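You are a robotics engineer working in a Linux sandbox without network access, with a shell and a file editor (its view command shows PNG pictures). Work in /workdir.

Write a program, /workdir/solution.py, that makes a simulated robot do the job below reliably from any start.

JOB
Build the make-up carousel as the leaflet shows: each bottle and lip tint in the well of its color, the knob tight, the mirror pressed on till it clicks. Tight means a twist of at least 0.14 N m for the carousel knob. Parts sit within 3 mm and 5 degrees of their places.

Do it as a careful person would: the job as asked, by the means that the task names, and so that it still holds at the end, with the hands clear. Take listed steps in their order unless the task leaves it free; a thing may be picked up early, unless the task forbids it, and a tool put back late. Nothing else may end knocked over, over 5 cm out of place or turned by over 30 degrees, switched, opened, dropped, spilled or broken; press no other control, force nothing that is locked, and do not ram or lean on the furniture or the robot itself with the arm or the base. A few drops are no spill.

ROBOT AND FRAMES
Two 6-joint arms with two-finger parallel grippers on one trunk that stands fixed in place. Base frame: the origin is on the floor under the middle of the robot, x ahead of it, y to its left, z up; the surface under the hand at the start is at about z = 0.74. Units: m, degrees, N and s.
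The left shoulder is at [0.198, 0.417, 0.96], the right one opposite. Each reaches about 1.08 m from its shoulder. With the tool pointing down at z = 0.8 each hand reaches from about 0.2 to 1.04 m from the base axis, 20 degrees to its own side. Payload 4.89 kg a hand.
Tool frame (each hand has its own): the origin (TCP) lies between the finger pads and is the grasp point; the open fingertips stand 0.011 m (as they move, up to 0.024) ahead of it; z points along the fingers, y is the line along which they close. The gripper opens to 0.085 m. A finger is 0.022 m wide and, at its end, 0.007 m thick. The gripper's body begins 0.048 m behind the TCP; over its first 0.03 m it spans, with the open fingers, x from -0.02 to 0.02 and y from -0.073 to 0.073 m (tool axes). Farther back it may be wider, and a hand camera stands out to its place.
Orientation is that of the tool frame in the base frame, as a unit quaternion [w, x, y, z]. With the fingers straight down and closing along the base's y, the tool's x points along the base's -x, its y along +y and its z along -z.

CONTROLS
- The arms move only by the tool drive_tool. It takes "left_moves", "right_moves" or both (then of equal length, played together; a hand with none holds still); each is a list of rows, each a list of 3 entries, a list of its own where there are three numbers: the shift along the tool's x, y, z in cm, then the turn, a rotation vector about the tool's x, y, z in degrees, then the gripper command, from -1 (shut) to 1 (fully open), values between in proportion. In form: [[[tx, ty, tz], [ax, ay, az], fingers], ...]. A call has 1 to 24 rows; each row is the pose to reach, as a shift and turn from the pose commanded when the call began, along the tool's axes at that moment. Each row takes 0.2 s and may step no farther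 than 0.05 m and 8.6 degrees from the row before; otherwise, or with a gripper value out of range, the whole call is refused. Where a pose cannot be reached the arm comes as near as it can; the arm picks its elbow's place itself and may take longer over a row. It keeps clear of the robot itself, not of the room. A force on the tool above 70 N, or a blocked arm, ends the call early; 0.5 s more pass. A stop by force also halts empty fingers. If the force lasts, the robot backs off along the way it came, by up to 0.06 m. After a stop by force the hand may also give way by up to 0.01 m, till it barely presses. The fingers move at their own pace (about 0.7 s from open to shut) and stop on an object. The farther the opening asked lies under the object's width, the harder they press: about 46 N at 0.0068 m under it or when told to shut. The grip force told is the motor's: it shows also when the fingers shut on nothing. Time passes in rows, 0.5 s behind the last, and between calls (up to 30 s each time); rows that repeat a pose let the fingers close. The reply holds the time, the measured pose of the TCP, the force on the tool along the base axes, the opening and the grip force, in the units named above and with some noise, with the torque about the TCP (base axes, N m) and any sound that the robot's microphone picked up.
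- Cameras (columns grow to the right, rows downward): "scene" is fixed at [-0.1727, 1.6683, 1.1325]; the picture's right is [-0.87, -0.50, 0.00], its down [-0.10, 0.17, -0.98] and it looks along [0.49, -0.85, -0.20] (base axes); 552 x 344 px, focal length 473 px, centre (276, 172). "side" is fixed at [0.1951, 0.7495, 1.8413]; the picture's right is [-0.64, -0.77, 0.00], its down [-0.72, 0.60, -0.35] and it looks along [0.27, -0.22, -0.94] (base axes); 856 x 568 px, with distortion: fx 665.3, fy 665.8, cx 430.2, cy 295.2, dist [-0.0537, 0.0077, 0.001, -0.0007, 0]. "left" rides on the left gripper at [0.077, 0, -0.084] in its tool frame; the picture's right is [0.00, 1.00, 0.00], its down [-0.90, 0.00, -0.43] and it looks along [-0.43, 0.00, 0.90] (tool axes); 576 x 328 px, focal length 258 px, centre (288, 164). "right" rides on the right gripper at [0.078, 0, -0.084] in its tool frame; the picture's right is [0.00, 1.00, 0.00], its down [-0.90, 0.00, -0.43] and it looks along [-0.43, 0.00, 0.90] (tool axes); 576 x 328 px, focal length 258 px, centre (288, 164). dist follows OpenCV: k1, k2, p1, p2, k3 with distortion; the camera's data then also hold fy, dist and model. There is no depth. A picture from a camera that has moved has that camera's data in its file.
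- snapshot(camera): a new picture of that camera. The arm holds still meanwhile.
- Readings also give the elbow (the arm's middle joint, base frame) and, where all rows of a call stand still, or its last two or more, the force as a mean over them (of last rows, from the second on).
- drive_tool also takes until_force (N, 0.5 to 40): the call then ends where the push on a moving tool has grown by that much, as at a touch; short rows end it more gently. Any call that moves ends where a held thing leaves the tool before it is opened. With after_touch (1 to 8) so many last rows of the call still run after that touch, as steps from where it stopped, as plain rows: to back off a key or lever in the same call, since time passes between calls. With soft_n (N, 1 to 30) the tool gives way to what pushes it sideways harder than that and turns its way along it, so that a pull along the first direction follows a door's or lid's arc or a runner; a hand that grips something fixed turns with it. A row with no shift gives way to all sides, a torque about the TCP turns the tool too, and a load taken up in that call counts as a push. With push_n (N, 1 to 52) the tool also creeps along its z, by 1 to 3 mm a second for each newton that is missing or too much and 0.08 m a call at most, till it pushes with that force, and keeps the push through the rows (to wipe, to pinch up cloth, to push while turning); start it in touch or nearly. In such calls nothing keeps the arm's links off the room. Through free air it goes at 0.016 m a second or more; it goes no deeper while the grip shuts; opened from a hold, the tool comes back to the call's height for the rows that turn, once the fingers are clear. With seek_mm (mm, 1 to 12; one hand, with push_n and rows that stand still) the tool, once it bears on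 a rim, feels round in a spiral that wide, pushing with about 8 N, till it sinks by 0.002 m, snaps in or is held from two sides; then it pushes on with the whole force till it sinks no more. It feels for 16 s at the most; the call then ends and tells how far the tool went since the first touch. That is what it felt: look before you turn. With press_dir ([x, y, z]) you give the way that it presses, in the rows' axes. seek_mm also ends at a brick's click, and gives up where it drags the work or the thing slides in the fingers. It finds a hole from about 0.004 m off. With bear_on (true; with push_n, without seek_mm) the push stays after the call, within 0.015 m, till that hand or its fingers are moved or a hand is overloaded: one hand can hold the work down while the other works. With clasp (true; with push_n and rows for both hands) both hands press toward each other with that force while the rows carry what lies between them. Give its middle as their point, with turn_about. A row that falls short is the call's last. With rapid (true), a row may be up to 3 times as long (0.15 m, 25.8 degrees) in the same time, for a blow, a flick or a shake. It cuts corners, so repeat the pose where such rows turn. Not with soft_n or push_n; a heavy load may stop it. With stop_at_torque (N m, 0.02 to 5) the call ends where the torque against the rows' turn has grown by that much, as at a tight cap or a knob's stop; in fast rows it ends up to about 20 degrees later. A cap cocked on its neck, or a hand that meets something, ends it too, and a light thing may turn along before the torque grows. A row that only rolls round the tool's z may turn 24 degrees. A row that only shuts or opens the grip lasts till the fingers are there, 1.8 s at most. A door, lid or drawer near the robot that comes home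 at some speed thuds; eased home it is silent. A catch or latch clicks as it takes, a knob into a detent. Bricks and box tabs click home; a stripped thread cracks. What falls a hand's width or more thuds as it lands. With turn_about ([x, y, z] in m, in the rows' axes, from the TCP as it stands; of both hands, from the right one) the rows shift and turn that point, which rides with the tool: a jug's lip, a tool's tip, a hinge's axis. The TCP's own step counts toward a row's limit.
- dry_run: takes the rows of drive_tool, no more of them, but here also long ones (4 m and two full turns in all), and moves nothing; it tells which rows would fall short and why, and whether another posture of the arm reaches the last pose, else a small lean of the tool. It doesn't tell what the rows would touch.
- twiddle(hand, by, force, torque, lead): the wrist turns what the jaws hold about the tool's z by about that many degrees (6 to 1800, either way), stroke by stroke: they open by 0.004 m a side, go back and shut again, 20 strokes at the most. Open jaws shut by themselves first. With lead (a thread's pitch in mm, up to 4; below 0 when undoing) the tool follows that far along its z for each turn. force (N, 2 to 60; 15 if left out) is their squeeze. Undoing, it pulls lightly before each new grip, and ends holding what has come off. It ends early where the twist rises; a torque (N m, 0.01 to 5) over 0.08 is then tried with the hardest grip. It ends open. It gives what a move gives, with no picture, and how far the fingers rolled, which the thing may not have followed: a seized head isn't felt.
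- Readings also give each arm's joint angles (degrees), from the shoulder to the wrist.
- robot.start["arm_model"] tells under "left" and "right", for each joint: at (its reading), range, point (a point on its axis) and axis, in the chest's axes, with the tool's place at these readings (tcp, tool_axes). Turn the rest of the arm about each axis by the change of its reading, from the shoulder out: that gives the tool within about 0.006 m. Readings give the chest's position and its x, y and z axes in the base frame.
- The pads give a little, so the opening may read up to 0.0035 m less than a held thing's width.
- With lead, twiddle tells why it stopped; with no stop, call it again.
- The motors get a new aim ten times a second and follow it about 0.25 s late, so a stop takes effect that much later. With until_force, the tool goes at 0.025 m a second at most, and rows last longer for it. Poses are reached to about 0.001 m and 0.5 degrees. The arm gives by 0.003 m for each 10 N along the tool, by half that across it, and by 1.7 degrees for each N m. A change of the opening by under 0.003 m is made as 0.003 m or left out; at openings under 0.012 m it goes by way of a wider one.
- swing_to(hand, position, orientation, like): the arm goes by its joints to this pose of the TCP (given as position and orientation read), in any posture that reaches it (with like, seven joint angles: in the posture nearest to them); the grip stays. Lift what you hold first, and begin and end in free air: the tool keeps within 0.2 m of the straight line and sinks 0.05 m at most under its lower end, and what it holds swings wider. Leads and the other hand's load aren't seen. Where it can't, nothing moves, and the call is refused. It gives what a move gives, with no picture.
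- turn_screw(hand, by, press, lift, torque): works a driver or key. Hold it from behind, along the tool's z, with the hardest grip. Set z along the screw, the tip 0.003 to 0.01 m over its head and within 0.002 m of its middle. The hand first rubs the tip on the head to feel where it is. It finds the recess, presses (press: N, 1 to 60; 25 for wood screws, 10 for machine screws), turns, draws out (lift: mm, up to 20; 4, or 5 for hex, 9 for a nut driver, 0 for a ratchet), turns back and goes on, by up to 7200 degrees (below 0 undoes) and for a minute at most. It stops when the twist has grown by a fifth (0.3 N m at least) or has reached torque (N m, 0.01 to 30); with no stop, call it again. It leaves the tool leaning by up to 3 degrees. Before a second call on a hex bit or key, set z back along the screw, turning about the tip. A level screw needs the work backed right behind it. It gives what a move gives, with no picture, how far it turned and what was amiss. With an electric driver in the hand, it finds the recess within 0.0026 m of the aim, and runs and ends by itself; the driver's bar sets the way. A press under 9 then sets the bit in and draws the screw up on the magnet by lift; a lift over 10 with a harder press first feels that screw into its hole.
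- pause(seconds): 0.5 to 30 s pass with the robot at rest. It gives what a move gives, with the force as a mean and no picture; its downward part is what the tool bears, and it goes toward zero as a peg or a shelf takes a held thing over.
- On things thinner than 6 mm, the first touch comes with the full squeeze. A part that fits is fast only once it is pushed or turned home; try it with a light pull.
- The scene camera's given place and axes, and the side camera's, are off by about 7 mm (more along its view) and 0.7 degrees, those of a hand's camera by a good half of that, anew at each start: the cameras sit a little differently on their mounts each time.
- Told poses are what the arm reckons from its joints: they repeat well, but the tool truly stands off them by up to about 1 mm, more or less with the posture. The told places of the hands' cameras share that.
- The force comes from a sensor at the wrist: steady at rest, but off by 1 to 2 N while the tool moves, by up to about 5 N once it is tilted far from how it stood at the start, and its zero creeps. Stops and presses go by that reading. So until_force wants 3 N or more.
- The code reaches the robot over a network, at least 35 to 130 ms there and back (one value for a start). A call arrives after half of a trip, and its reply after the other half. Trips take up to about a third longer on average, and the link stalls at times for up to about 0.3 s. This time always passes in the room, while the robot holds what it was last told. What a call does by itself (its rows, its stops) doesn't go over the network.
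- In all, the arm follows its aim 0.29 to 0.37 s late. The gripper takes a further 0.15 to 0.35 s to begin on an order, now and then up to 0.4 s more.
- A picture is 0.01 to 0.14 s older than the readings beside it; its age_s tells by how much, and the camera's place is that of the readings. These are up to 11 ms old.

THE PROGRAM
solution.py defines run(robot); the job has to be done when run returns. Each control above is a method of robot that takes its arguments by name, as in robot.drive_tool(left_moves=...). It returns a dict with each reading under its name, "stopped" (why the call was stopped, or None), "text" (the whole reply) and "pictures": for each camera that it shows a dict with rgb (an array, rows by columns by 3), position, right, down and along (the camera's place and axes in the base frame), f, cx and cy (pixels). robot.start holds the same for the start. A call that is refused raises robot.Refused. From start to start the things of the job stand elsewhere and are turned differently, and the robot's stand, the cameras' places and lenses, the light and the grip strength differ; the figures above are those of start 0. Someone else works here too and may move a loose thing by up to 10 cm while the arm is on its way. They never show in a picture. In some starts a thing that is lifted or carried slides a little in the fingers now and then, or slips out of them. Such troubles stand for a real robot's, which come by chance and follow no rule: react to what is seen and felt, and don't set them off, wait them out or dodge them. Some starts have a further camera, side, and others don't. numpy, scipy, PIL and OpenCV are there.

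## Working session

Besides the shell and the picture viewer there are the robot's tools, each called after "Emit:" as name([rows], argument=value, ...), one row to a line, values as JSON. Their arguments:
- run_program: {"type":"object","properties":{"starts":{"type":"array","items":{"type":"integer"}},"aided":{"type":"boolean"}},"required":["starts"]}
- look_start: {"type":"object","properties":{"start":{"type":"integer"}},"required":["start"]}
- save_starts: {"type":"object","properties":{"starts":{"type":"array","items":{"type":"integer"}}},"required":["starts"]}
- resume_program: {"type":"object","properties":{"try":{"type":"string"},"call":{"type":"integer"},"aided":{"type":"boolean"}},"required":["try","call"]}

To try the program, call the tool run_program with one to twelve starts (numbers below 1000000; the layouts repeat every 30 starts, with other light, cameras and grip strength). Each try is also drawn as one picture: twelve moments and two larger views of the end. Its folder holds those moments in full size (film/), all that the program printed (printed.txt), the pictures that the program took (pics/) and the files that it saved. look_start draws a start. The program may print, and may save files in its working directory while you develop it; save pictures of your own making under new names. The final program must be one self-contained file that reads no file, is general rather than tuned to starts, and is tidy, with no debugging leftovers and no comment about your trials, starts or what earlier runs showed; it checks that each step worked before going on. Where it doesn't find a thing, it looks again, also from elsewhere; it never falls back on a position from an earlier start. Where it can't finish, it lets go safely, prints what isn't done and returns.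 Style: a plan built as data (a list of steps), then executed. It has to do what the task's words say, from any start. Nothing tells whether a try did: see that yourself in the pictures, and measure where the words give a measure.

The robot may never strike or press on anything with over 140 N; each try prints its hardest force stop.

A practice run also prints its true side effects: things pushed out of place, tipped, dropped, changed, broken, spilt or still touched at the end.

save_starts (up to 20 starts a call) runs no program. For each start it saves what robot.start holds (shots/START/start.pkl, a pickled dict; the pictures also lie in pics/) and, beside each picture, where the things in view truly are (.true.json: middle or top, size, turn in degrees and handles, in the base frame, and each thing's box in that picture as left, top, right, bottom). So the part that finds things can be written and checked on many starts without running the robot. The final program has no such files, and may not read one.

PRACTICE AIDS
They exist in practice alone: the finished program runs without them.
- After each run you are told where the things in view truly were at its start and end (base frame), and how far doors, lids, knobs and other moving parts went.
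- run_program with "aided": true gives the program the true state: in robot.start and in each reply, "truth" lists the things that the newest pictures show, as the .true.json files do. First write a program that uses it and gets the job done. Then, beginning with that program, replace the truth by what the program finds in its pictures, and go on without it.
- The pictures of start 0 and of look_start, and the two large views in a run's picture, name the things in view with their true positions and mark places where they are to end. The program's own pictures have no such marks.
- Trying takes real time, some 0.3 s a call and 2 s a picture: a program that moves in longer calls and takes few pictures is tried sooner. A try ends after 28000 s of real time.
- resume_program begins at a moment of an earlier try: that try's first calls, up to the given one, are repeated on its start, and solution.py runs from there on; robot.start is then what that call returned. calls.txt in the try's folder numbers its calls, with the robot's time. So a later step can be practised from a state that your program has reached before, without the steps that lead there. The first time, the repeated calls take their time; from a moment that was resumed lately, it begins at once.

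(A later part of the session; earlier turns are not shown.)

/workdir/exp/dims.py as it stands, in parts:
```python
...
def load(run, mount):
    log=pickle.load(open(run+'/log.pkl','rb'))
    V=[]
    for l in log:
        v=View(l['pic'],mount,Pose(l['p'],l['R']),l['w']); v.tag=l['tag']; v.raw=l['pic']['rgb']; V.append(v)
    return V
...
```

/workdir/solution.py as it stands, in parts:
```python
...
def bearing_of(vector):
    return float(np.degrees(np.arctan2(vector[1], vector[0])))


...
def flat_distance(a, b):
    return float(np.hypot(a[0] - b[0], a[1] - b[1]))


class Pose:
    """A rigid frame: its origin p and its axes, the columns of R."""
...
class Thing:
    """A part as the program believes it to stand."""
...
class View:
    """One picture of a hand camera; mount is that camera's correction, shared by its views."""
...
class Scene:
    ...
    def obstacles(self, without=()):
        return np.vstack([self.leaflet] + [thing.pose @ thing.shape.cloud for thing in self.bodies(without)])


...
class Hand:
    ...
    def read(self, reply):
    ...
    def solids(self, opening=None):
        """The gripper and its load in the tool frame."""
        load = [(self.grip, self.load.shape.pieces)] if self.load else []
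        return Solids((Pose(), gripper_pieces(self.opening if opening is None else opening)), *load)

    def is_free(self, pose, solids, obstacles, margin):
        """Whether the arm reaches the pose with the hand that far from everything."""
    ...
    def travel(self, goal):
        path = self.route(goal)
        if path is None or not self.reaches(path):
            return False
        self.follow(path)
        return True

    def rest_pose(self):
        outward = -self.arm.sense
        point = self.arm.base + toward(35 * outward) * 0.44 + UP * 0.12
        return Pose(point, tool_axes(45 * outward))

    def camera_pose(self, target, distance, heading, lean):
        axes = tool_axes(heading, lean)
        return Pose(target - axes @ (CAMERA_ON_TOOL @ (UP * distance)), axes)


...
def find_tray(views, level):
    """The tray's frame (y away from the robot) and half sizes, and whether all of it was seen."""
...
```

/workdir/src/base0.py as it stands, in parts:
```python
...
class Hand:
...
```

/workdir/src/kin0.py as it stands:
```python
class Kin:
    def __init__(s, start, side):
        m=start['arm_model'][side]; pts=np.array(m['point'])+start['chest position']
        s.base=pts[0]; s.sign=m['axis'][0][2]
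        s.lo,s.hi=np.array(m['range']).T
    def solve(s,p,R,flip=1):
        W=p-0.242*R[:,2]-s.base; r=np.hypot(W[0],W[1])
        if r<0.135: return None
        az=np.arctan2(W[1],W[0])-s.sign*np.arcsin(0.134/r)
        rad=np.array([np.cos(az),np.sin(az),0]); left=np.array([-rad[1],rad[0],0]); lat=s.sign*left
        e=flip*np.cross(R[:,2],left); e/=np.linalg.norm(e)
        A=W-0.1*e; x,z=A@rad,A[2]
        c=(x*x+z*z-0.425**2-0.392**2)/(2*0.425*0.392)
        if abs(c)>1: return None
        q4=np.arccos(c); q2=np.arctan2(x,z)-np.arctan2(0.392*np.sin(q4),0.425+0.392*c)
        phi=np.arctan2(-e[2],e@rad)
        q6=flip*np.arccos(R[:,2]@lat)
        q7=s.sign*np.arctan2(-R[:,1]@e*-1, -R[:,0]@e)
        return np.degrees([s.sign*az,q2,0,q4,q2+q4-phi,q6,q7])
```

View /workdir/pics/s.png

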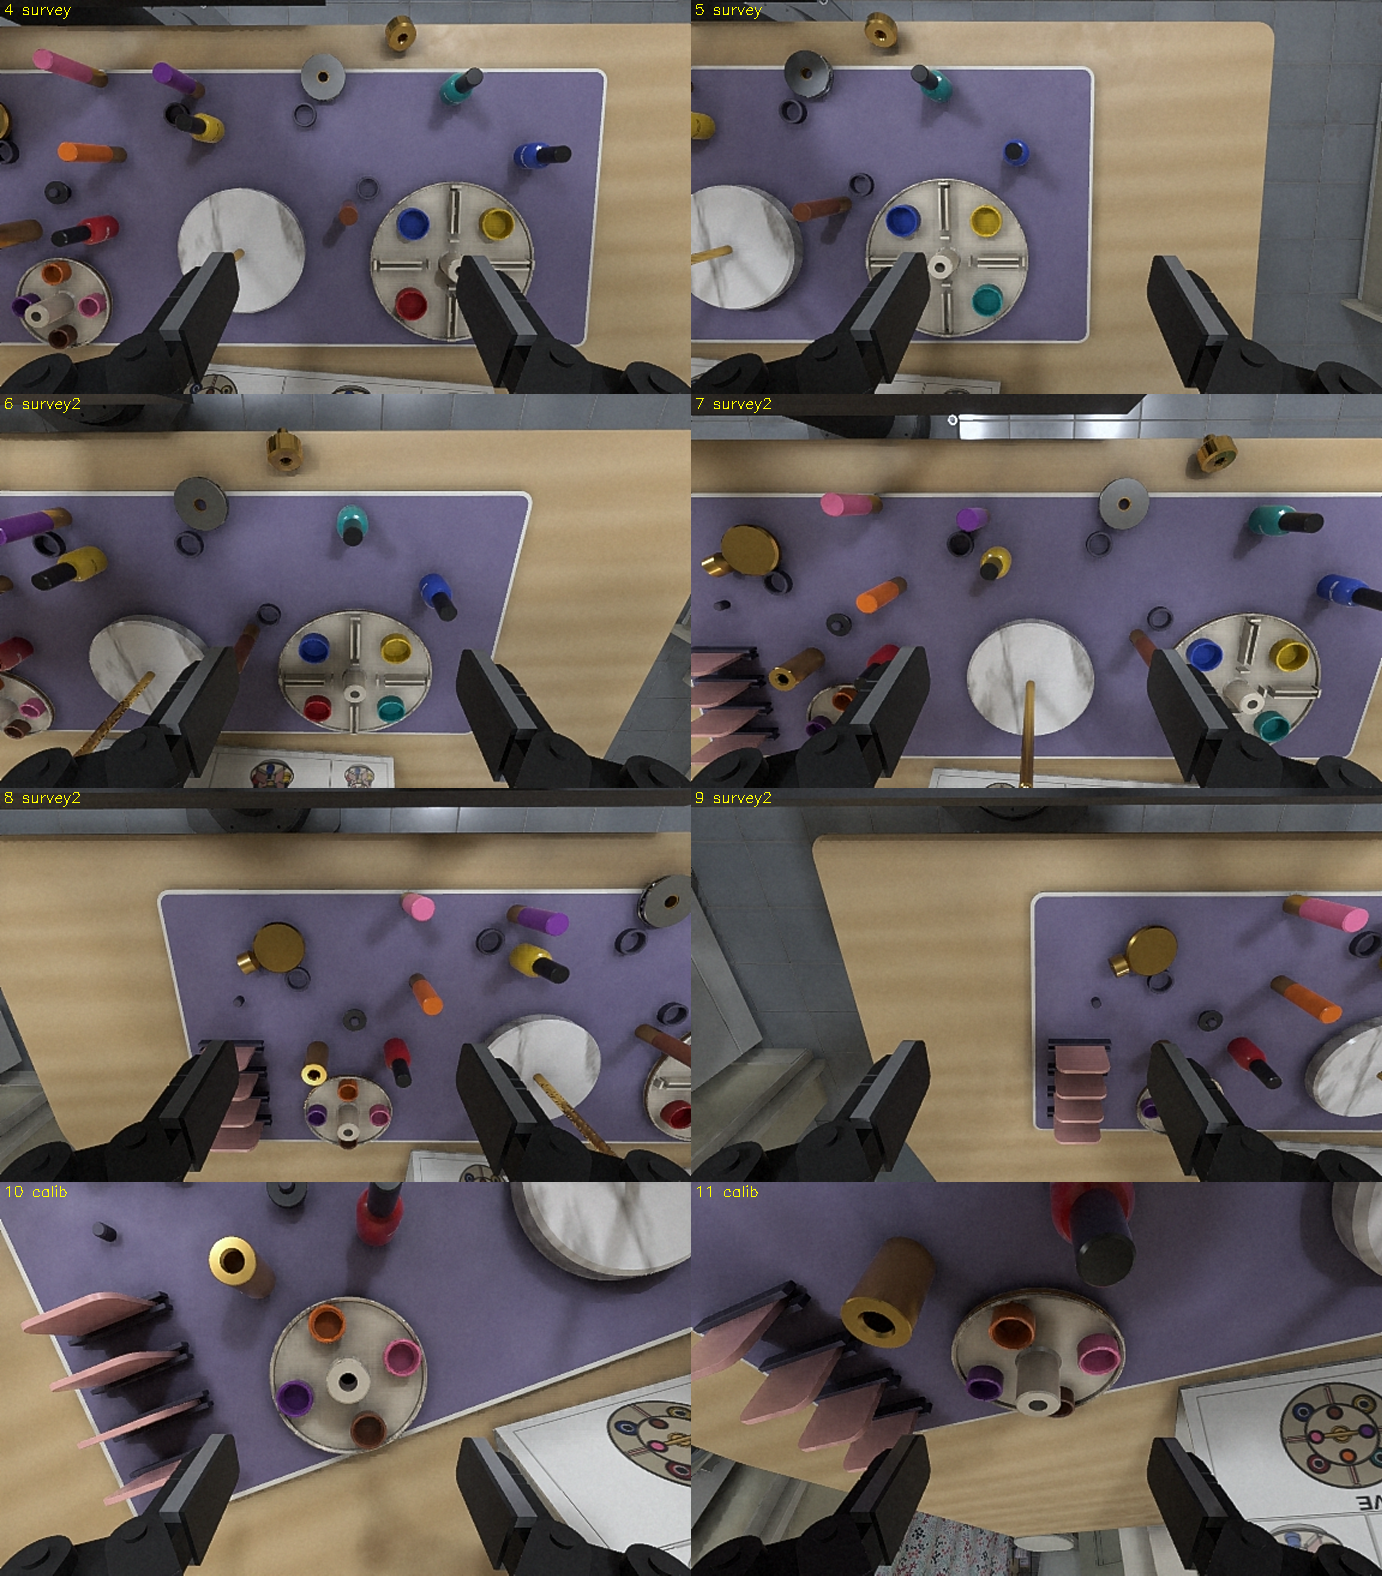

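```bash
cd /workdir && mkdir -p old && mv src/base0.py src/kin0.py old/ && cat > build.sh <<'EOF'
#!/bin/sh
# usage: build.sh [extra files appended]
cd /workdir && cat src/*.py "$@" > solution.py && python3 -m py_compile solution.py
EOF
chmod +x build.sh && cat > exp/e4.py <<'EOF'
import pickle, time
LOG=[]
def look(self,tag=''):
    rep=self.robot.snapshot(camera=self.side); pic=rep['pictures'][self.side]
    LOG.append(dict(tag=tag,cam=self.side,pic=dict(pic),p=self.pose.p,R=self.pose.R,w=self.opening,truth=rep.get('truth')))
    return View(pic,self.mount,self.pose,self.opening)
Hand.look=look
def view(hand,target,distance,heading,lean,tag,spread=1.0):
    sol=hand.solids(); obs=hand.scene.obstacles()
    opts=sorted(itertools.product(range(-90,91,15),range(-30,46,5)),key=lambda o:abs(o[0])*0.3+abs(o[1]-lean))
    for dh,l in opts:
        g=hand.camera_pose(target,distance,heading+dh,l)
        if hand.is_free(g,sol,obs,0.02) and hand.travel(g):
            return hand.look(tag)
    print('no view',tag)
def run(robot):
    sc=Scene(); L,R=Hand(robot,'left',sc),Hand(robot,'right',sc)
    assert R.travel(R.rest_pose()); L.read(robot.pause(seconds=0.5))
    V=[view(L,np.array([0.55,y,sc.level]),0.56,0,-20,'wide') for y in (0.45,0.0)]
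    tray,half,whole=find_tray(V,sc.level)
    if not whole:
        V+=[view(L,tray@np.array([x,0,0]),0.56,bearing_of(tray.R[:,1]),-20,'wide') for x in (0.2,-0.2)]
        tray,half,whole=find_tray(V,sc.level)
    print(half.round(3),whole)
    sc.tray,sc.tray_half=tray,half
    sc.leaflet=np.array([tray@np.array([x,half[1]+0.02+0.4*z,z]) for x in np.arange(-.3,.3,.01) for z in np.arange(0,.3,.01)])
    big=[]
    for t in robot.start['truth']:
        if 'foot' in t['name']: sc.things['foot']=Thing('foot',Pose([*t['centre'][:2],0.748]))
        if 'tier' in t['name'] or 'divider' in t['name']: big.append(np.array([*t['centre'][:2],0.76]))
    h=bearing_of(tray.R[:,1])
    for x in (0.33,0.11,-0.11,-0.33): view(L,tray@np.array([x,-0.02,0]),0.35,h,-20,'survey')
    for x in (-0.22,0.0,0.22,0.4): view(L,tray@np.array([x,-0.06,0]),0.33,h,0,'survey2')
    for H in (L,R):
        t=min(big,key=lambda p:abs(flat_distance(p,H.arm.base)-0.6))
        h0=bearing_of(t-H.arm.base)
        for dh,l,d in ((0,-20,0.32),(0,25,0.19),(70,15,0.2),(0,-20,0.19),(-70,15,0.2),(-100,-10,0.24)): view(H,t,d,h0+dh,l,'calib')
        H.travel(H.rest_pose())
    pickle.dump(LOG,open('log.pkl','wb'))
EOF
./build.sh exp/e4.py && df -h /workdir | tail -1
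```

```text
/dev/vda        252G  1.8G   80G   3% /
```

Emit:
run_program(starts=[0,2,4,5,6,7,9,10,12,13,16,17], aided=true)

```text
start 0: the program ran to its end; ended at 88 s after 77 calls; force stops 0; side effects: none; picture: runs/008_start0/film.png
truly, at the start (base frame, m): carousel foot middle [0.484, 0.51, 0.829], turned -90.0 degrees; turntable bearing middle [0.34, 0.683, 0.752], turned 145.0 degrees; large carousel tier middle [0.495, 0.815, 0.765], turned 176.0 degrees; carousel divider middle [0.455, 0.165, 0.773], turned -90.0 degrees; carousel divider middle [0.491, 0.165, 0.773], turned -90.0 degrees; carousel divider middle [0.527, 0.165, 0.773], turned -90.0 degrees; carousel divider middle [0.563, 0.165, 0.773], turned -90.0 degrees; red nail lacquer middle [0.367, 0.375, 0.779], turned -21.0 degrees; teal nail lacquer middle [0.314, 0.765, 0.779], turned -95.0 degrees; yellow nail lacquer middle [0.446, 0.351, 0.779], turned 84.0 degrees; blue nail lacquer middle [0.335, 0.834, 0.779], turned 4.0 degrees; carousel spacer middle [0.336, 0.26, 0.771], turned -168.0 degrees; small carousel tier middle [0.534, 0.33, 0.767], turned -90.0 degrees; pink lip tint middle [0.306, 0.167, 0.781], turned -139.0 degrees; orange lip tint middle [0.369, 0.583, 0.781], turned 164.0 degrees; purple lip tint middle [0.274, 0.58, 0.773], turned -145.0 degrees
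truly, at the end (base frame, m): carousel foot middle [0.484, 0.51, 0.829], turned -90.0 degrees; turntable bearing middle [0.34, 0.683, 0.752], turned 145.0 degrees; large carousel tier middle [0.495, 0.815, 0.765], turned 176.0 degrees; carousel divider middle [0.455, 0.165, 0.773], turned -90.0 degrees; carousel divider middle [0.491, 0.165, 0.773], turned -90.0 degrees; carousel divider middle [0.527, 0.165, 0.773], turned -90.0 degrees; carousel divider middle [0.563, 0.165, 0.773], turned -90.0 degrees; red nail lacquer middle [0.367, 0.375, 0.779], turned -21.0 degrees; teal nail lacquer middle [0.314, 0.765, 0.779], turned -95.0 degrees; yellow nail lacquer middle [0.446, 0.351, 0.779], turned 84.0 degrees; blue nail lacquer middle [0.335, 0.834, 0.779], turned 4.0 degrees; carousel spacer middle [0.336, 0.26, 0.771], turned -168.0 degrees; small carousel tier middle [0.534, 0.33, 0.767], turned -90.0 degrees; pink lip tint middle [0.306, 0.167, 0.781], turned -139.0 degrees; orange lip tint middle [0.369, 0.583, 0.781], turned 164.0 degrees; purple lip tint middle [0.274, 0.58, 0.773], turned -145.0 degrees
[0.399 0.159] True

start 2: the program ran to its end; ended at 92 s after 207 calls; force stops 0; side effects: none; picture: runs/008_start2/film.png
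truly, at the start (base frame, m): carousel foot middle [0.774, -0.052, 0.829], turned -135.0 degrees; turntable bearing middle [0.721, 0.139, 0.752], turned 104.0 degrees; large carousel tier middle [0.95, 0.103, 0.765], turned -135.0 degrees; carousel divider middle [0.509, -0.276, 0.773], turned -135.0 degrees; carousel divider middle [0.535, -0.301, 0.773], turned -135.0 degrees; carousel divider middle [0.56, -0.327, 0.773], turned -135.0 degrees; carousel divider middle [0.585, -0.352, 0.773], turned -135.0 degrees; red nail lacquer middle [0.617, 0.066, 0.779], turned -177.0 degrees; teal nail lacquer middle [0.836, 0.267, 0.779], turned 142.0 degrees; yellow nail lacquer middle [0.518, -0.042, 0.779], turned 142.0 degrees; blue nail lacquer middle [0.948, 0.283, 0.779], turned -61.0 degrees; carousel spacer middle [0.595, -0.032, 0.771], turned -103.0 degrees; small carousel tier middle [0.66, -0.185, 0.767], turned 135.0 degrees; pink lip tint middle [0.537, 0.008, 0.773], turned 105.0 degrees; orange lip tint middle [0.697, 0.078, 0.781], turned -144.0 degrees; purple lip tint middle [0.68, 0.026, 0.781], turned 50.0 degrees
truly, at the end (base frame, m): carousel foot middle [0.774, -0.052, 0.829], turned -135.0 degrees; turntable bearing middle [0.721, 0.139, 0.752], turned 104.0 degrees; large carousel tier middle [0.95, 0.103, 0.765], turned -135.0 degrees; carousel divider middle [0.509, -0.276, 0.773], turned -135.0 degrees; carousel divider middle [0.535, -0.301, 0.773], turned -135.0 degrees; carousel divider middle [0.56, -0.327, 0.773], turned -135.0 degrees; carousel divider middle [0.585, -0.352, 0.773], turned -135.0 degrees; red nail lacquer middle [0.617, 0.066, 0.779], turned -177.0 degrees; teal nail lacquer middle [0.836, 0.267, 0.779],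 turned 142.0 degrees; yellow nail lacquer middle [0.518, -0.042, 0.779], turned 142.0 degrees; blue nail lacquer middle [0.948, 0.283, 0.779], turned -61.0 degrees; carousel spacer middle [0.595, -0.032, 0.771], turned -103.0 degrees; small carousel tier middle [0.66, -0.185, 0.767], turned 135.0 degrees; pink lip tint middle [0.537, 0.008, 0.773], turned 105.0 degrees; orange lip tint middle [0.697, 0.078, 0.781], turned -144.0 degrees; purple lip tint middle [0.68, 0.026, 0.781], turned 50.0 degrees
[0.4   0.164] True

start 4: the program ran to its end; ended at 81 s after 191 calls; force stops 0; side effects: none; picture: runs/008_start4/film.png
truly, at the start (base frame, m): carousel foot middle [0.745, 0.026, 0.829], turned 85.0 degrees; turntable bearing middle [0.767, 0.216, 0.752], turned -135.0 degrees; large carousel tier middle [0.95, 0.174, 0.765], turned -135.0 degrees; carousel divider middle [0.509, -0.205, 0.773], turned -135.0 degrees; carousel divider middle [0.535, -0.231, 0.773], turned -135.0 degrees; carousel divider middle [0.56, -0.256, 0.773], turned -135.0 degrees; carousel divider middle [0.585, -0.281, 0.773], turned -135.0 degrees; red nail lacquer middle [0.525, -0.021, 0.779], turned -62.0 degrees; teal nail lacquer middle [0.853, 0.262, 0.779], turned 90.0 degrees; yellow nail lacquer middle [0.566, 0.091, 0.779], turned -4.0 degrees; blue nail lacquer middle [0.858, 0.322, 0.779], turned 134.0 degrees; carousel spacer middle [0.407, -0.074, 0.771], turned 168.0 degrees; small carousel tier middle [0.647, -0.166, 0.767], turned -34.0 degrees; pink lip tint middle [0.576, -0.001, 0.781], turned 10.0 degrees; orange lip tint middle [0.626, 0.105, 0.781], turned 60.0 degrees; purple lip tint middle [0.603, 0.145, 0.773], turned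 33.0 degrees
truly, at the end (base frame, m): carousel foot middle [0.745, 0.026, 0.829], turned 85.0 degrees; turntable bearing middle [0.767, 0.216, 0.752], turned -135.0 degrees; large carousel tier middle [0.95, 0.174, 0.765], turned -135.0 degrees; carousel divider middle [0.509, -0.205, 0.773], turned -135.0 degrees; carousel divider middle [0.535, -0.231, 0.773], turned -135.0 degrees; carousel divider middle [0.56, -0.256, 0.773], turned -135.0 degrees; carousel divider middle [0.585, -0.281, 0.773], turned -135.0 degrees; red nail lacquer middle [0.525, -0.021, 0.779], turned -62.0 degrees; teal nail lacquer middle [0.853, 0.262, 0.779], turned 90.0 degrees; yellow nail lacquer middle [0.566, 0.091, 0.779], turned -4.0 degrees; blue nail lacquer middle [0.858, 0.322, 0.779], turned 134.0 degrees; carousel spacer middle [0.407, -0.074, 0.771], turned 168.0 degrees; small carousel tier middle [0.647, -0.166, 0.767], turned -34.0 degrees; pink lip tint middle [0.576, -0.001, 0.781], turned 10.0 degrees; orange lip tint middle [0.626, 0.105, 0.781], turned 60.0 degrees; purple lip tint middle [0.603, 0.145, 0.773], turned 33.0 degrees
[0.4   0.158] True

start 5: the program ran to its end; ended at 88 s after 184 calls; force stops 0; side effects: none; picture: runs/008_start5/film.png
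truly, at the start (base frame, m): carousel foot middle [0.774, -0.047, 0.829], turned -135.0 degrees; turntable bearing middle [0.754, 0.125, 0.752], turned -67.0 degrees; large carousel tier middle [0.951, 0.108, 0.765], turned -135.0 degrees; carousel divider middle [0.509, -0.27, 0.773], turned -135.0 degrees; carousel divider middle [0.534, -0.296, 0.773], turned -135.0 degrees; carousel divider middle [0.56, -0.321, 0.773], turned -135.0 degrees; carousel divider middle [0.585, -0.347, 0.773], turned -135.0 degrees; red nail lacquer middle [0.528, -0.059, 0.779], turned 161.0 degrees; teal nail lacquer middle [0.844, 0.17, 0.779], turned 138.0 degrees; yellow nail lacquer middle [0.489, -0.114, 0.779], turned 77.0 degrees; blue nail lacquer middle [0.888, 0.259, 0.779], turned 69.0 degrees; carousel spacer middle [0.571, 0.078, 0.752], turned -137.0 degrees; small carousel tier middle [0.681, -0.21, 0.767], turned -135.0 degrees; pink lip tint middle [0.407, -0.175, 0.781], turned 12.0 degrees; orange lip tint middle [0.624, -0.089, 0.781], turned 123.0 degrees; purple lip tint middle [0.692, 0.095, 0.781], turned -143.0 degrees
truly, at the end (base frame, m): carousel foot middle [0.774, -0.047, 0.829], turned -135.0 degrees; turntable bearing middle [0.754, 0.125, 0.752], turned -67.0 degrees; large carousel tier middle [0.951, 0.108, 0.765], turned -135.0 degrees; carousel divider middle [0.509, -0.27, 0.773], turned -135.0 degrees; carousel divider middle [0.534, -0.296, 0.773], turned -135.0 degrees; carousel divider middle [0.56, -0.321, 0.773], turned -135.0 degrees; carousel divider middle [0.585, -0.347, 0.773], turned -135.0 degrees; red nail lacquer middle [0.528, -0.059, 0.779], turned 161.0 degrees; teal nail lacquer middle [0.844, 0.17, 0.779], turned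 138.0 degrees; yellow nail lacquer middle [0.489, -0.114, 0.779], turned 77.0 degrees; blue nail lacquer middle [0.888, 0.259, 0.779], turned 69.0 degrees; carousel spacer middle [0.571, 0.078, 0.752], turned -137.0 degrees; small carousel tier middle [0.681, -0.21, 0.767], turned -135.0 degrees; pink lip tint middle [0.407, -0.175, 0.781], turned 12.0 degrees; orange lip tint middle [0.624, -0.089, 0.781], turned 123.0 degrees; purple lip tint middle [0.692, 0.095, 0.781], turned -143.0 degrees
[0.399 0.161] True

start 6: the program ran to its end; ended at 82 s after 220 calls; force stops 0; side effects: none; picture: runs/008_start6/film.png
truly, at the start (base frame, m): carousel foot middle [0.774, -0.052, 0.829], turned -135.0 degrees; turntable bearing middle [0.748, 0.122, 0.752], turned -36.0 degrees; large carousel tier middle [0.95, 0.103, 0.765], turned -135.0 degrees; carousel divider middle [0.509, -0.276, 0.773], turned -135.0 degrees; carousel divider middle [0.535, -0.301, 0.773], turned -135.0 degrees; carousel divider middle [0.56, -0.327, 0.773], turned -135.0 degrees; carousel divider middle [0.585, -0.352, 0.773], turned -135.0 degrees; red nail lacquer middle [0.646, -0.09, 0.779], turned -42.0 degrees; teal nail lacquer middle [0.777, 0.227, 0.779], turned 168.0 degrees; yellow nail lacquer middle [0.645, 0.099, 0.779], turned -143.0 degrees; blue nail lacquer middle [0.849, 0.206, 0.779], turned -138.0 degrees; carousel spacer middle [0.593, 0.033, 0.771], turned -30.0 degrees; small carousel tier middle [0.648, -0.252, 0.767], turned 164.0 degrees; pink lip tint middle [0.486, -0.165, 0.781], turned -40.0 degrees; orange lip tint middle [0.533, 0.047, 0.749], turned -143.0 degrees; purple lip tint middle [0.462, -0.114, 0.781], turned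 150.0 degrees
truly, at the end (base frame, m): carousel foot middle [0.774, -0.052, 0.829], turned -135.0 degrees; turntable bearing middle [0.748, 0.122, 0.752], turned -36.0 degrees; large carousel tier middle [0.95, 0.103, 0.765], turned -135.0 degrees; carousel divider middle [0.509, -0.276, 0.773], turned -135.0 degrees; carousel divider middle [0.535, -0.301, 0.773], turned -135.0 degrees; carousel divider middle [0.56, -0.327, 0.773], turned -135.0 degrees; carousel divider middle [0.585, -0.352, 0.773], turned -135.0 degrees; red nail lacquer middle [0.646, -0.09, 0.779], turned -42.0 degrees; teal nail lacquer middle [0.777, 0.227, 0.779], turned 168.0 degrees; yellow nail lacquer middle [0.645, 0.099, 0.779], turned -143.0 degrees; blue nail lacquer middle [0.849, 0.206, 0.779], turned -138.0 degrees; carousel spacer middle [0.593, 0.033, 0.771], turned -30.0 degrees; small carousel tier middle [0.648, -0.252, 0.767], turned 164.0 degrees; pink lip tint middle [0.486, -0.165, 0.781], turned -40.0 degrees; orange lip tint middle [0.533, 0.047, 0.749], turned -143.0 degrees; purple lip tint middle [0.462, -0.114, 0.781], turned 150.0 degrees
[0.399 0.161] False

start 7: the program crashed; ended at 61 s after 69 calls; force stops 1, the hardest at 71 N; side effects: none; picture: runs/008_start7/film.png
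truly, at the start (base frame, m): carousel foot middle [0.809, 0.054, 0.829], turned -135.0 degrees; turntable bearing middle [0.782, 0.314, 0.752], turned -51.0 degrees; large carousel tier middle [0.986, 0.209, 0.765], turned -135.0 degrees; carousel divider middle [0.544, -0.17, 0.773], turned -135.0 degrees; carousel divider middle [0.57, -0.195, 0.773], turned -135.0 degrees; carousel divider middle [0.595, -0.221, 0.773], turned -135.0 degrees; carousel divider middle [0.621, -0.246, 0.773], turned -135.0 degrees; red nail lacquer middle [0.741, 0.16, 0.779], turned -92.0 degrees; teal nail lacquer middle [0.887, 0.381, 0.779], turned 5.0 degrees; yellow nail lacquer middle [0.66, 0.139, 0.779], turned 19.0 degrees; blue nail lacquer middle [1.007, 0.362, 0.779], turned 64.0 degrees; carousel spacer middle [0.461, -0.05, 0.771], turned -48.0 degrees; small carousel tier middle [0.717, -0.109, 0.767], turned -135.0 degrees; pink lip tint middle [0.553, 0.14, 0.749], turned 47.0 degrees; orange lip tint middle [0.739, 0.255, 0.781], turned 127.0 degrees; purple lip tint middle [0.515, -0.026, 0.781], turned -169.0 degrees
truly, at the end (base frame, m): carousel foot middle [0.809, 0.054, 0.829], turned -135.0 degrees; turntable bearing middle [0.782, 0.314, 0.752], turned -51.0 degrees; large carousel tier middle [0.986, 0.209, 0.765], turned -135.0 degrees; carousel divider middle [0.544, -0.17, 0.773], turned -135.0 degrees; carousel divider middle [0.57, -0.195, 0.773], turned -135.0 degrees; carousel divider middle [0.595, -0.221, 0.773], turned -135.0 degrees; carousel divider middle [0.621, -0.246, 0.773], turned -135.0 degrees; red nail lacquer middle [0.741, 0.16, 0.779], turned -92.0 degrees; teal nail lacquer middle [0.887, 0.381, 0.779], turned 5.0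 degrees; yellow nail lacquer middle [0.66, 0.139, 0.779], turned 19.0 degrees; blue nail lacquer middle [1.007, 0.362, 0.779], turned 64.0 degrees; carousel spacer middle [0.461, -0.05, 0.771], turned -48.0 degrees; small carousel tier middle [0.717, -0.109, 0.767], turned -135.0 degrees; pink lip tint middle [0.553, 0.14, 0.749], turned 47.0 degrees; orange lip tint middle [0.739, 0.255, 0.781], turned 127.0 degrees; purple lip tint middle [0.515, -0.026, 0.781], turned -169.0 degrees
[0.402 0.163] True
Traceback (most recent call last):
  File "solution.py", line 821, in run
    for dh,l,d in ((0,-20,0.32),(0,25,0.19),(70,15,0.2),(0,-20,0.19),(-70,15,0.2),(-100,-10,0.24)): view(H,t,d,h0+dh,l,'calib')
                                                                                                    ~~~~^^^^^^^^^^^^^^^^^^^^^^^
  File "solution.py", line 797, in view
    if hand.is_free(g,sol,obs,0.02) and hand.travel(g):
                                        ~~~~~~~~~~~^^^
  File "solution.py", line 724, in travel
    self.follow(path)
    ~~~~~~~~~~~^^^^^^
  File "solution.py", line 633, in follow
    raise Setback(f"the {self.side} arm fell short: {reply['stopped'] or 'out of reach'}")
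<run_path>.Setback: the right arm fell short: stopped in row 9 (right hand): the force on the tool passed its limit at 71 N (the readings are from after the stop) (hand on the other arm); the commanded pose is now the measured one

start 9: the program crashed; ended at 61 s after 65 calls; force stops 1, the hardest at 70 N; side effects: none; picture: runs/008_start9/film.png
truly, at the start (base frame, m): carousel foot middle [0.758, 0.175, 0.829], turned 114.0 degrees; turntable bearing middle [0.767, 0.358, 0.752], turned -135.0 degrees; large carousel tier middle [0.95, 0.315, 0.765], turned -135.0 degrees; carousel divider middle [0.509, -0.064, 0.773], turned -135.0 degrees; carousel divider middle [0.535, -0.089, 0.773], turned -135.0 degrees; carousel divider middle [0.56, -0.115, 0.773], turned -135.0 degrees; carousel divider middle [0.585, -0.14, 0.773], turned -135.0 degrees; red nail lacquer middle [0.584, 0.137, 0.779], turned -4.0 degrees; teal nail lacquer middle [0.784, 0.422, 0.779], turned 2.0 degrees; yellow nail lacquer middle [0.523, 0.151, 0.779], turned 129.0 degrees; blue nail lacquer middle [0.844, 0.445, 0.779], turned -99.0 degrees; carousel spacer middle [0.583, 0.308, 0.752], turned 45.0 degrees; small carousel tier middle [0.637, -0.025, 0.767], turned -24.0 degrees; pink lip tint middle [0.596, 0.19, 0.781], turned 77.0 degrees; orange lip tint middle [0.451, 0.168, 0.749], turned 38.0 degrees; purple lip tint middle [0.673, 0.328, 0.781], turned -3.0 degrees
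truly, at the end (base frame, m): carousel foot middle [0.758, 0.175, 0.829], turned 114.0 degrees; turntable bearing middle [0.767, 0.358, 0.752], turned -135.0 degrees; large carousel tier middle [0.95, 0.315, 0.765], turned -135.0 degrees; carousel divider middle [0.509, -0.064, 0.773], turned -135.0 degrees; carousel divider middle [0.535, -0.089, 0.773], turned -135.0 degrees; carousel divider middle [0.56, -0.115, 0.773], turned -135.0 degrees; carousel divider middle [0.585, -0.14, 0.773], turned -135.0 degrees; red nail lacquer middle [0.584, 0.137, 0.779], turned -4.0 degrees; teal nail lacquer middle [0.784, 0.422, 0.779], turned 2.0 degrees; yellow nail lacquer middle [0.523, 0.151, 0.779], turned 129.0 degrees; blue nail lacquer middle [0.844, 0.445, 0.779], turned -99.0 degrees; carousel spacer middle [0.583, 0.308, 0.752], turned 45.0 degrees; small carousel tier middle [0.637, -0.025, 0.767], turned -24.0 degrees; pink lip tint middle [0.596, 0.19, 0.781], turned 77.0 degrees; orange lip tint middle [0.451, 0.168, 0.749], turned 38.0 degrees; purple lip tint middle [0.673, 0.328, 0.781], turned -3.0 degrees
[0.406 0.166] True
Traceback (most recent call last):
  File "solution.py", line 821, in run
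    for dh,l,d in ((0,-20,0.32),(0,25,0.19),(70,15,0.2),(0,-20,0.19),(-70,15,0.2),(-100,-10,0.24)): view(H,t,d,h0+dh,l,'calib')
                                                                                                    ~~~~^^^^^^^^^^^^^^^^^^^^^^^
  File "solution.py", line 797, in view
    if hand.is_free(g,sol,obs,0.02) and hand.travel(g):
                                        ~~~~~~~~~~~^^^
  File "solution.py", line 724, in travel
    self.follow(path)
    ~~~~~~~~~~~^^^^^^
  File "solution.py", line 633, in follow
    raise Setback(f"the {self.side} arm fell short: {reply['stopped'] or 'out of reach'}")
<run_path>.Setback: the right arm fell short: stopped in row 7 (right hand): the force on the tool passed its limit at 70 N (the readings are from after the stop) (hand on the other arm); the commanded pose is now the measured one

start 10: the program crashed; ended at 62 s after 65 calls; force stops 1, the hardest at 72 N; side effects: none; picture: runs/008_start10/film.png
truly, at the start (base frame, m): carousel foot middle [0.774, 0.16, 0.829], turned -135.0 degrees; turntable bearing middle [0.733, 0.41, 0.751], turned -58.0 degrees; large carousel tier middle [1.01, 0.4, 0.765], turned 45.0 degrees; carousel divider middle [0.509, -0.064, 0.773], turned -135.0 degrees; carousel divider middle [0.535, -0.089, 0.773], turned -135.0 degrees; carousel divider middle [0.56, -0.115, 0.773], turned -135.0 degrees; carousel divider middle [0.585, -0.14, 0.773], turned -135.0 degrees; red nail lacquer middle [0.598, 0.173, 0.779], turned -87.0 degrees; teal nail lacquer middle [0.787, 0.445, 0.779], turned -4.0 degrees; yellow nail lacquer middle [0.493, 0.135, 0.779], turned -163.0 degrees; blue nail lacquer middle [0.878, 0.456, 0.779], turned -13.0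 degrees; carousel spacer middle [0.632, 0.357, 0.752], turned 39.0 degrees; small carousel tier middle [0.622, -0.022, 0.767], turned 47.0 degrees; pink lip tint middle [0.631, 0.129, 0.781], turned 152.0 degrees; orange lip tint middle [0.663, 0.072, 0.781], turned -10.0 degrees; purple lip tint middle [0.624, 0.279, 0.781], turned 169.0 degrees
truly, at the end (base frame, m): carousel foot middle [0.774, 0.16, 0.829], turned -135.0 degrees; turntable bearing middle [0.733, 0.41, 0.751], turned -58.0 degrees; large carousel tier middle [1.01, 0.4, 0.765], turned 45.0 degrees; carousel divider middle [0.509, -0.064, 0.773], turned -135.0 degrees; carousel divider middle [0.535, -0.089, 0.773], turned -135.0 degrees; carousel divider middle [0.56, -0.115, 0.773], turned -135.0 degrees; carousel divider middle [0.585, -0.14, 0.773], turned -135.0 degrees; red nail lacquer middle [0.598, 0.173, 0.779], turned -87.0 degrees; teal nail lacquer middle [0.787, 0.445, 0.779], turned -4.0 degrees; yellow nail lacquer middle [0.493, 0.135, 0.779], turned -163.0 degrees; blue nail lacquer middle [0.878, 0.456, 0.779], turned -13.0 degrees; carousel spacer middle [0.632, 0.357, 0.752], turned 39.0 degrees; small carousel tier middle [0.622, -0.022, 0.767], turned 47.0 degrees; pink lip tint middle [0.631, 0.129, 0.781], turned 152.0 degrees; orange lip tint middle [0.663, 0.072, 0.781], turned -10.0 degrees; purple lip tint middle [0.624, 0.279, 0.781], turned 169.0 degrees
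[0.403 0.164] True
Traceback (most recent call last):
  File "solution.py", line 821, in run
    for dh,l,d in ((0,-20,0.32),(0,25,0.19),(70,15,0.2),(0,-20,0.19),(-70,15,0.2),(-100,-10,0.24)): view(H,t,d,h0+dh,l,'calib')
                                                                                                    ~~~~^^^^^^^^^^^^^^^^^^^^^^^
  File "solution.py", line 797, in view
    if hand.is_free(g,sol,obs,0.02) and hand.travel(g):
                                        ~~~~~~~~~~~^^^
  File "solution.py", line 724, in travel
    self.follow(path)
    ~~~~~~~~~~~^^^^^^
  File "solution.py", line 633, in follow
    raise Setback(f"the {self.side} arm fell short: {reply['stopped'] or 'out of reach'}")
<run_path>.Setback: the right arm fell short: stopped in row 7 (right hand): the force on the tool passed its limit at 72 N (the readings are from after the stop) (hand on the other arm); the commanded pose is now the measured one

start 12: the program ran to its end; ended at 87 s after 201 calls; force stops 0; side effects: none; picture: runs/008_start12/film.png
truly, at the start (base frame, m): carousel foot middle [0.774, -0.052, 0.829], turned -135.0 degrees; turntable bearing middle [0.804, 0.146, 0.752], turned -61.0 degrees; large carousel tier middle [0.95, 0.103, 0.765], turned -135.0 degrees; carousel divider middle [0.509, -0.276, 0.773], turned -135.0 degrees; carousel divider middle [0.535, -0.301, 0.773], turned -135.0 degrees; carousel divider middle [0.56, -0.327, 0.773], turned -135.0 degrees; carousel divider middle [0.585, -0.352, 0.773], turned -135.0 degrees; red nail lacquer middle [0.676, 0.132, 0.779], turned 28.0 degrees; teal nail lacquer middle [0.798, 0.226, 0.779], turned -130.0 degrees; yellow nail lacquer middle [0.428, -0.117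, 0.779], turned 23.0 degrees; blue nail lacquer middle [0.923, 0.259, 0.779], turned 89.0 degrees; carousel spacer middle [0.629, -0.098, 0.771], turned -135.0 degrees; small carousel tier middle [0.663, -0.256, 0.767], turned -148.0 degrees; pink lip tint middle [0.513, -0.064, 0.781], turned 108.0 degrees; orange lip tint middle [0.541, -0.011, 0.781], turned -108.0 degrees; purple lip tint middle [0.6, -0.057, 0.781], turned 61.0 degrees
truly, at the end (base frame, m): carousel foot middle [0.774, -0.052, 0.829], turned -135.0 degrees; turntable bearing middle [0.804, 0.146, 0.752], turned -61.0 degrees; large carousel tier middle [0.95, 0.103, 0.765], turned -135.0 degrees; carousel divider middle [0.509, -0.276, 0.773], turned -135.0 degrees; carousel divider middle [0.535, -0.301, 0.773], turned -135.0 degrees; carousel divider middle [0.56, -0.327, 0.773], turned -135.0 degrees; carousel divider middle [0.585, -0.352, 0.773], turned -135.0 degrees; red nail lacquer middle [0.676, 0.132, 0.779], turned 28.0 degrees; teal nail lacquer middle [0.798, 0.226, 0.779], turned -130.0 degrees; yellow nail lacquer middle [0.428, -0.117, 0.779], turned 23.0 degrees; blue nail lacquer middle [0.923, 0.259, 0.779], turned 89.0 degrees; carousel spacer middle [0.629, -0.098, 0.771], turned -135.0 degrees; small carousel tier middle [0.663, -0.256, 0.767], turned -148.0 degrees; pink lip tint middle [0.513, -0.064, 0.781], turned 108.0 degrees; orange lip tint middle [0.541, -0.011, 0.781], turned -108.0 degrees; purple lip tint middle [0.6, -0.057, 0.781], turned 61.0 degrees
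[0.399 0.163] True

start 13: the program crashed; ended at 62 s after 71 calls; force stops 0; side effects: none; picture: runs/008_start13/film.png
truly, at the start (base frame, m): carousel foot middle [0.849, 0.113, 0.829], turned 112.0 degrees; turntable bearing middle [0.786, 0.28, 0.752], turned -102.0 degrees; large carousel tier middle [1.021, 0.245, 0.765], turned -135.0 degrees; carousel divider middle [0.58, -0.134, 0.773], turned -135.0 degrees; carousel divider middle [0.605, -0.16, 0.773], turned -135.0 degrees; carousel divider middle [0.631, -0.185, 0.773], turned -135.0 degrees; carousel divider middle [0.656, -0.211, 0.773], turned -135.0 degrees; red nail lacquer middle [0.707, 0.202, 0.779], turned -72.0 degrees; teal nail lacquer middle [0.957, 0.452, 0.779], turned -74.0 degrees; yellow nail lacquer middle [0.717, 0.037, 0.779], turned -5.0 degrees; blue nail lacquer middle [0.993, 0.398, 0.779], turned -167.0 degrees; carousel spacer middle [0.52, 0.045, 0.771], turned -107.0 degrees; small carousel tier middle [0.752, -0.074, 0.767], turned -135.0 degrees; pink lip tint middle [0.49, -0.016, 0.781], turned 98.0 degrees; orange lip tint middle [0.593, 0.03, 0.781], turned 131.0 degrees; purple lip tint middle [0.759, 0.22, 0.781], turned 101.0 degrees
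truly, at the end (base frame, m): carousel foot middle [0.849, 0.113, 0.829], turned 112.0 degrees; turntable bearing middle [0.786, 0.28, 0.752], turned -102.0 degrees; large carousel tier middle [1.021, 0.245, 0.765], turned -135.0 degrees; carousel divider middle [0.58, -0.134, 0.773], turned -135.0 degrees; carousel divider middle [0.605, -0.16, 0.773], turned -135.0 degrees; carousel divider middle [0.631, -0.185, 0.773], turned -135.0 degrees; carousel divider middle [0.656, -0.211, 0.773], turned -135.0 degrees; red nail lacquer middle [0.707, 0.202, 0.779], turned -72.0 degrees; teal nail lacquer middle [0.957, 0.452, 0.779], turned -74.0 degrees; yellow nail lacquer middle [0.717, 0.037, 0.779], turned -5.0 degrees; blue nail lacquer middle [0.993, 0.398, 0.779], turned -167.0 degrees; carousel spacer middle [0.52, 0.045, 0.771], turned -107.0 degrees; small carousel tier middle [0.752, -0.074, 0.767], turned -135.0 degrees; pink lip tint middle [0.49, -0.016, 0.781], turned 98.0 degrees; orange lip tint middle [0.593, 0.03, 0.781], turned 131.0 degrees; purple lip tint middle [0.759, 0.22, 0.781], turned 101.0 degrees
[0.401 0.161] False
Traceback (most recent call last):
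  File "solution.py", line 821, in run
    for dh,l,d in ((0,-20,0.32),(0,25,0.19),(70,15,0.2),(0,-20,0.19),(-70,15,0.2),(-100,-10,0.24)): view(H,t,d,h0+dh,l,'calib')
                                                                                                    ~~~~^^^^^^^^^^^^^^^^^^^^^^^
  File "solution.py", line 797, in view
    if hand.is_free(g,sol,obs,0.02) and hand.travel(g):
                                        ~~~~~~~~~~~^^^
  File "solution.py", line 724, in travel
    self.follow(path)
    ~~~~~~~~~~~^^^^^^
  File "solution.py", line 633, in follow
    raise Setback(f"the {self.side} arm fell short: {reply['stopped'] or 'out of reach'}")
<run_path>.Setback: the right arm fell short: out of reach

start 16: the program ran to its end; ended at 85 s after 77 calls; force stops 0; side effects: none; picture: runs/008_start16/film.png
truly, at the start (base frame, m): carousel foot middle [0.434, 0.56, 0.829], turned -90.0 degrees; turntable bearing middle [0.215, 0.611, 0.749], turned 83.0 degrees; large carousel tier middle [0.449, 0.795, 0.765], turned -90.0 degrees; carousel divider middle [0.405, 0.215, 0.773], turned -90.0 degrees; carousel divider middle [0.441, 0.215, 0.773], turned -90.0 degrees; carousel divider middle [0.477, 0.215, 0.773], turned -90.0 degrees; carousel divider middle [0.513, 0.215, 0.773], turned -90.0 degrees; red nail lacquer middle [0.386, 0.29, 0.779], turned 123.0 degrees; teal nail lacquer middle [0.29, 0.736, 0.779], turned -52.0 degrees; yellow nail lacquer middle [0.339, 0.416, 0.779], turned -170.0 degrees; blue nail lacquer middle [0.302, 0.861, 0.779], turned 28.0 degrees; carousel spacer middle [0.275, 0.434, 0.771], turned 18.0 degrees; small carousel tier middle [0.475, 0.397, 0.767], turned 21.0 degrees; pink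 lip tint middle [0.251, 0.386, 0.781], turned 1.0 degrees; orange lip tint middle [0.284, 0.63, 0.781], turned -90.0 degrees; purple lip tint middle [0.295, 0.575, 0.781], turned -38.0 degrees
truly, at the end (base frame, m): carousel foot middle [0.434, 0.56, 0.829], turned -90.0 degrees; turntable bearing middle [0.215, 0.611, 0.749], turned 83.0 degrees; large carousel tier middle [0.449, 0.795, 0.765], turned -90.0 degrees; carousel divider middle [0.405, 0.215, 0.773], turned -90.0 degrees; carousel divider middle [0.441, 0.215, 0.773], turned -90.0 degrees; carousel divider middle [0.477, 0.215, 0.773], turned -90.0 degrees; carousel divider middle [0.513, 0.215, 0.773], turned -90.0 degrees; red nail lacquer middle [0.386, 0.29, 0.779], turned 123.0 degrees; teal nail lacquer middle [0.29, 0.736, 0.779], turned -52.0 degrees; yellow nail lacquer middle [0.339, 0.416, 0.779], turned -170.0 degrees; blue nail lacquer middle [0.302, 0.861, 0.779], turned 28.0 degrees; carousel spacer middle [0.275, 0.434, 0.771], turned 18.0 degrees; small carousel tier middle [0.475, 0.397, 0.767], turned 21.0 degrees; pink lip tint middle [0.251, 0.386, 0.781], turned 1.0 degrees; orange lip tint middle [0.284, 0.63, 0.781], turned -90.0 degrees; purple lip tint middle [0.295, 0.575, 0.781], turned -38.0 degrees
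[0.393 0.157] True

start 17: the program crashed; ended at 59 s after 71 calls; force stops 0; side effects: none; picture: runs/008_start17/film.png
truly, at the start (base frame, m): carousel foot middle [0.844, 0.089, 0.829], turned -135.0 degrees; turntable bearing middle [0.738, 0.27, 0.752], turned -157.0 degrees; large carousel tier middle [1.021, 0.245, 0.765], turned -135.0 degrees; carousel divider middle [0.58, -0.134, 0.773], turned -135.0 degrees; carousel divider middle [0.605, -0.16, 0.773], turned -135.0 degrees; carousel divider middle [0.631, -0.185, 0.773], turned -135.0 degrees; carousel divider middle [0.656, -0.211, 0.773], turned -135.0 degrees; red nail lacquer middle [0.689, 0.069, 0.779], turned 31.0 degrees; teal nail lacquer middle [0.973, 0.453, 0.779], turned 32.0 degrees; yellow nail lacquer middle [0.687, 0.206, 0.779], turned -69.0 degrees; blue nail lacquer middle [0.944, 0.401, 0.779], turned 149.0 degrees; carousel spacer middle [0.618, -0.042, 0.771], turned -168.0 degrees; small carousel tier middle [0.752, -0.074, 0.767], turned -135.0 degrees; pink lip tint middle [0.53, 0.071, 0.773], turned -51.0 degrees; orange lip tint middle [0.71, 0.021, 0.781], turned -123.0 degrees; purple lip tint middle [0.571, 0.088, 0.781], turned 25.0 degrees
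truly, at the end (base frame, m): carousel foot middle [0.844, 0.089, 0.829], turned -135.0 degrees; turntable bearing middle [0.738, 0.27, 0.752], turned -157.0 degrees; large carousel tier middle [1.021, 0.245, 0.765], turned -135.0 degrees; carousel divider middle [0.58, -0.134, 0.773], turned -135.0 degrees; carousel divider middle [0.605, -0.16, 0.773], turned -135.0 degrees; carousel divider middle [0.631, -0.185, 0.773], turned -135.0 degrees; carousel divider middle [0.656, -0.211, 0.773], turned -135.0 degrees; red nail lacquer middle [0.689, 0.069, 0.779], turned 31.0 degrees; teal nail lacquer middle [0.973, 0.453, 0.779], turned 32.0 degrees; yellow nail lacquer middle [0.687, 0.206, 0.779], turned -69.0 degrees; blue nail lacquer middle [0.944, 0.401, 0.779], turned 149.0 degrees; carousel spacer middle [0.618, -0.042, 0.771], turned -168.0 degrees; small carousel tier middle [0.752, -0.074, 0.767], turned -135.0 degrees; pink lip tint middle [0.53, 0.071, 0.773], turned -51.0 degrees; orange lip tint middle [0.71, 0.021, 0.781], turned -123.0 degrees; purple lip tint middle [0.571, 0.088, 0.781], turned 25.0 degrees
[0.399 0.163] False
Traceback (most recent call last):
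  File "solution.py", line 821, in run
    for dh,l,d in ((0,-20,0.32),(0,25,0.19),(70,15,0.2),(0,-20,0.19),(-70,15,0.2),(-100,-10,0.24)): view(H,t,d,h0+dh,l,'calib')
                                                                                                    ~~~~^^^^^^^^^^^^^^^^^^^^^^^
  File "solution.py", line 797, in view
    if hand.is_free(g,sol,obs,0.02) and hand.travel(g):
                                        ~~~~~~~~~~~^^^
  File "solution.py", line 724, in travel
    self.follow(path)
    ~~~~~~~~~~~^^^^^^
  File "solution.py", line 633, in follow
    raise Setback(f"the {self.side} arm fell short: {reply['stopped'] or 'out of reach'}")
<run_path>.Setback: the right arm fell short: out of reach
```

```bash
cd /workdir && tail -n 12 runs/008_start7/calls.txt | cut -c1-260; echo; awk '{print $2,$3}' runs/008_start2/calls.txt | head -3; grep -c dry_run runs/008_start2/calls.txt; cut -c1-60 runs/008_start2/calls.txt | sed -n '56,75p'; python3 -c "
import pickle
for s in (0,2,4,5,6,12,16):
    L=pickle.load(open(f'runs/008_start{s}/log.pkl','rb')); print(s,''.join(l['tag'][0]+l['cam'][0]+' ' for l in L))
"
```

```text
58 54.0 s dry_run
59 54.2 s dry_run
60 58.1 s drive_tool
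61 58.2 s snapshot
62 58.3 s dry_run
63 58.4 s dry_run
64 58.5 s dry_run
65 58.7 s dry_run
66 58.8 s dry_run
67 58.9 s dry_run
68 59.0 s dry_run
69 61.3 s drive_tool

0.1 s
3.9 s
5.0 s
157
56 55.2 s drive_tool
57 55.3 s snapshot
58 55.5 s dry_run
59 55.6 s dry_run
60 60.2 s drive_tool
61 60.3 s snapshot
62 60.5 s dry_run
63 60.6 s dry_run
64 60.7 s dry_run
65 60.9 s dry_run
66 61.0 s dry_run
67 61.1 s dry_run
68 61.2 s dry_run
69 61.4 s dry_run
70 61.5 s dry_run
71 61.7 s dry_run
72 61.8 s dry_run
73 61.9 s dry_run
74 62.0 s dry_run
75 62.2 s dry_run
0 wl wl sl sl sl sl sl sl sl sl cl cl cl cl cl cl cr cr cr cr cr cr 
2 wl wl wl wl sl sl sl sl sl sl sl sl cl cl cl cl cl cl cr cr cr cr cr cr 
4 wl wl wl wl sl sl sl sl sl sl sl sl cl cl cl cl cl cl cr cr cr cr cr cr 
5 wl wl wl wl sl sl sl sl sl sl sl sl cl cl cl cl cl cl cr cr cr cr cr cr 
6 wl wl wl wl sl sl sl sl sl sl sl sl cl cl cl cl cl cl cr cr cr cr cr cr 
12 wl wl wl wl sl sl sl sl sl sl sl sl cl cl cl cl cl cl cr cr cr cr cr cr 
16 wl wl sl sl sl sl sl sl sl sl cl cl cl cl cl cl cr cr cr cr cr cr 
```

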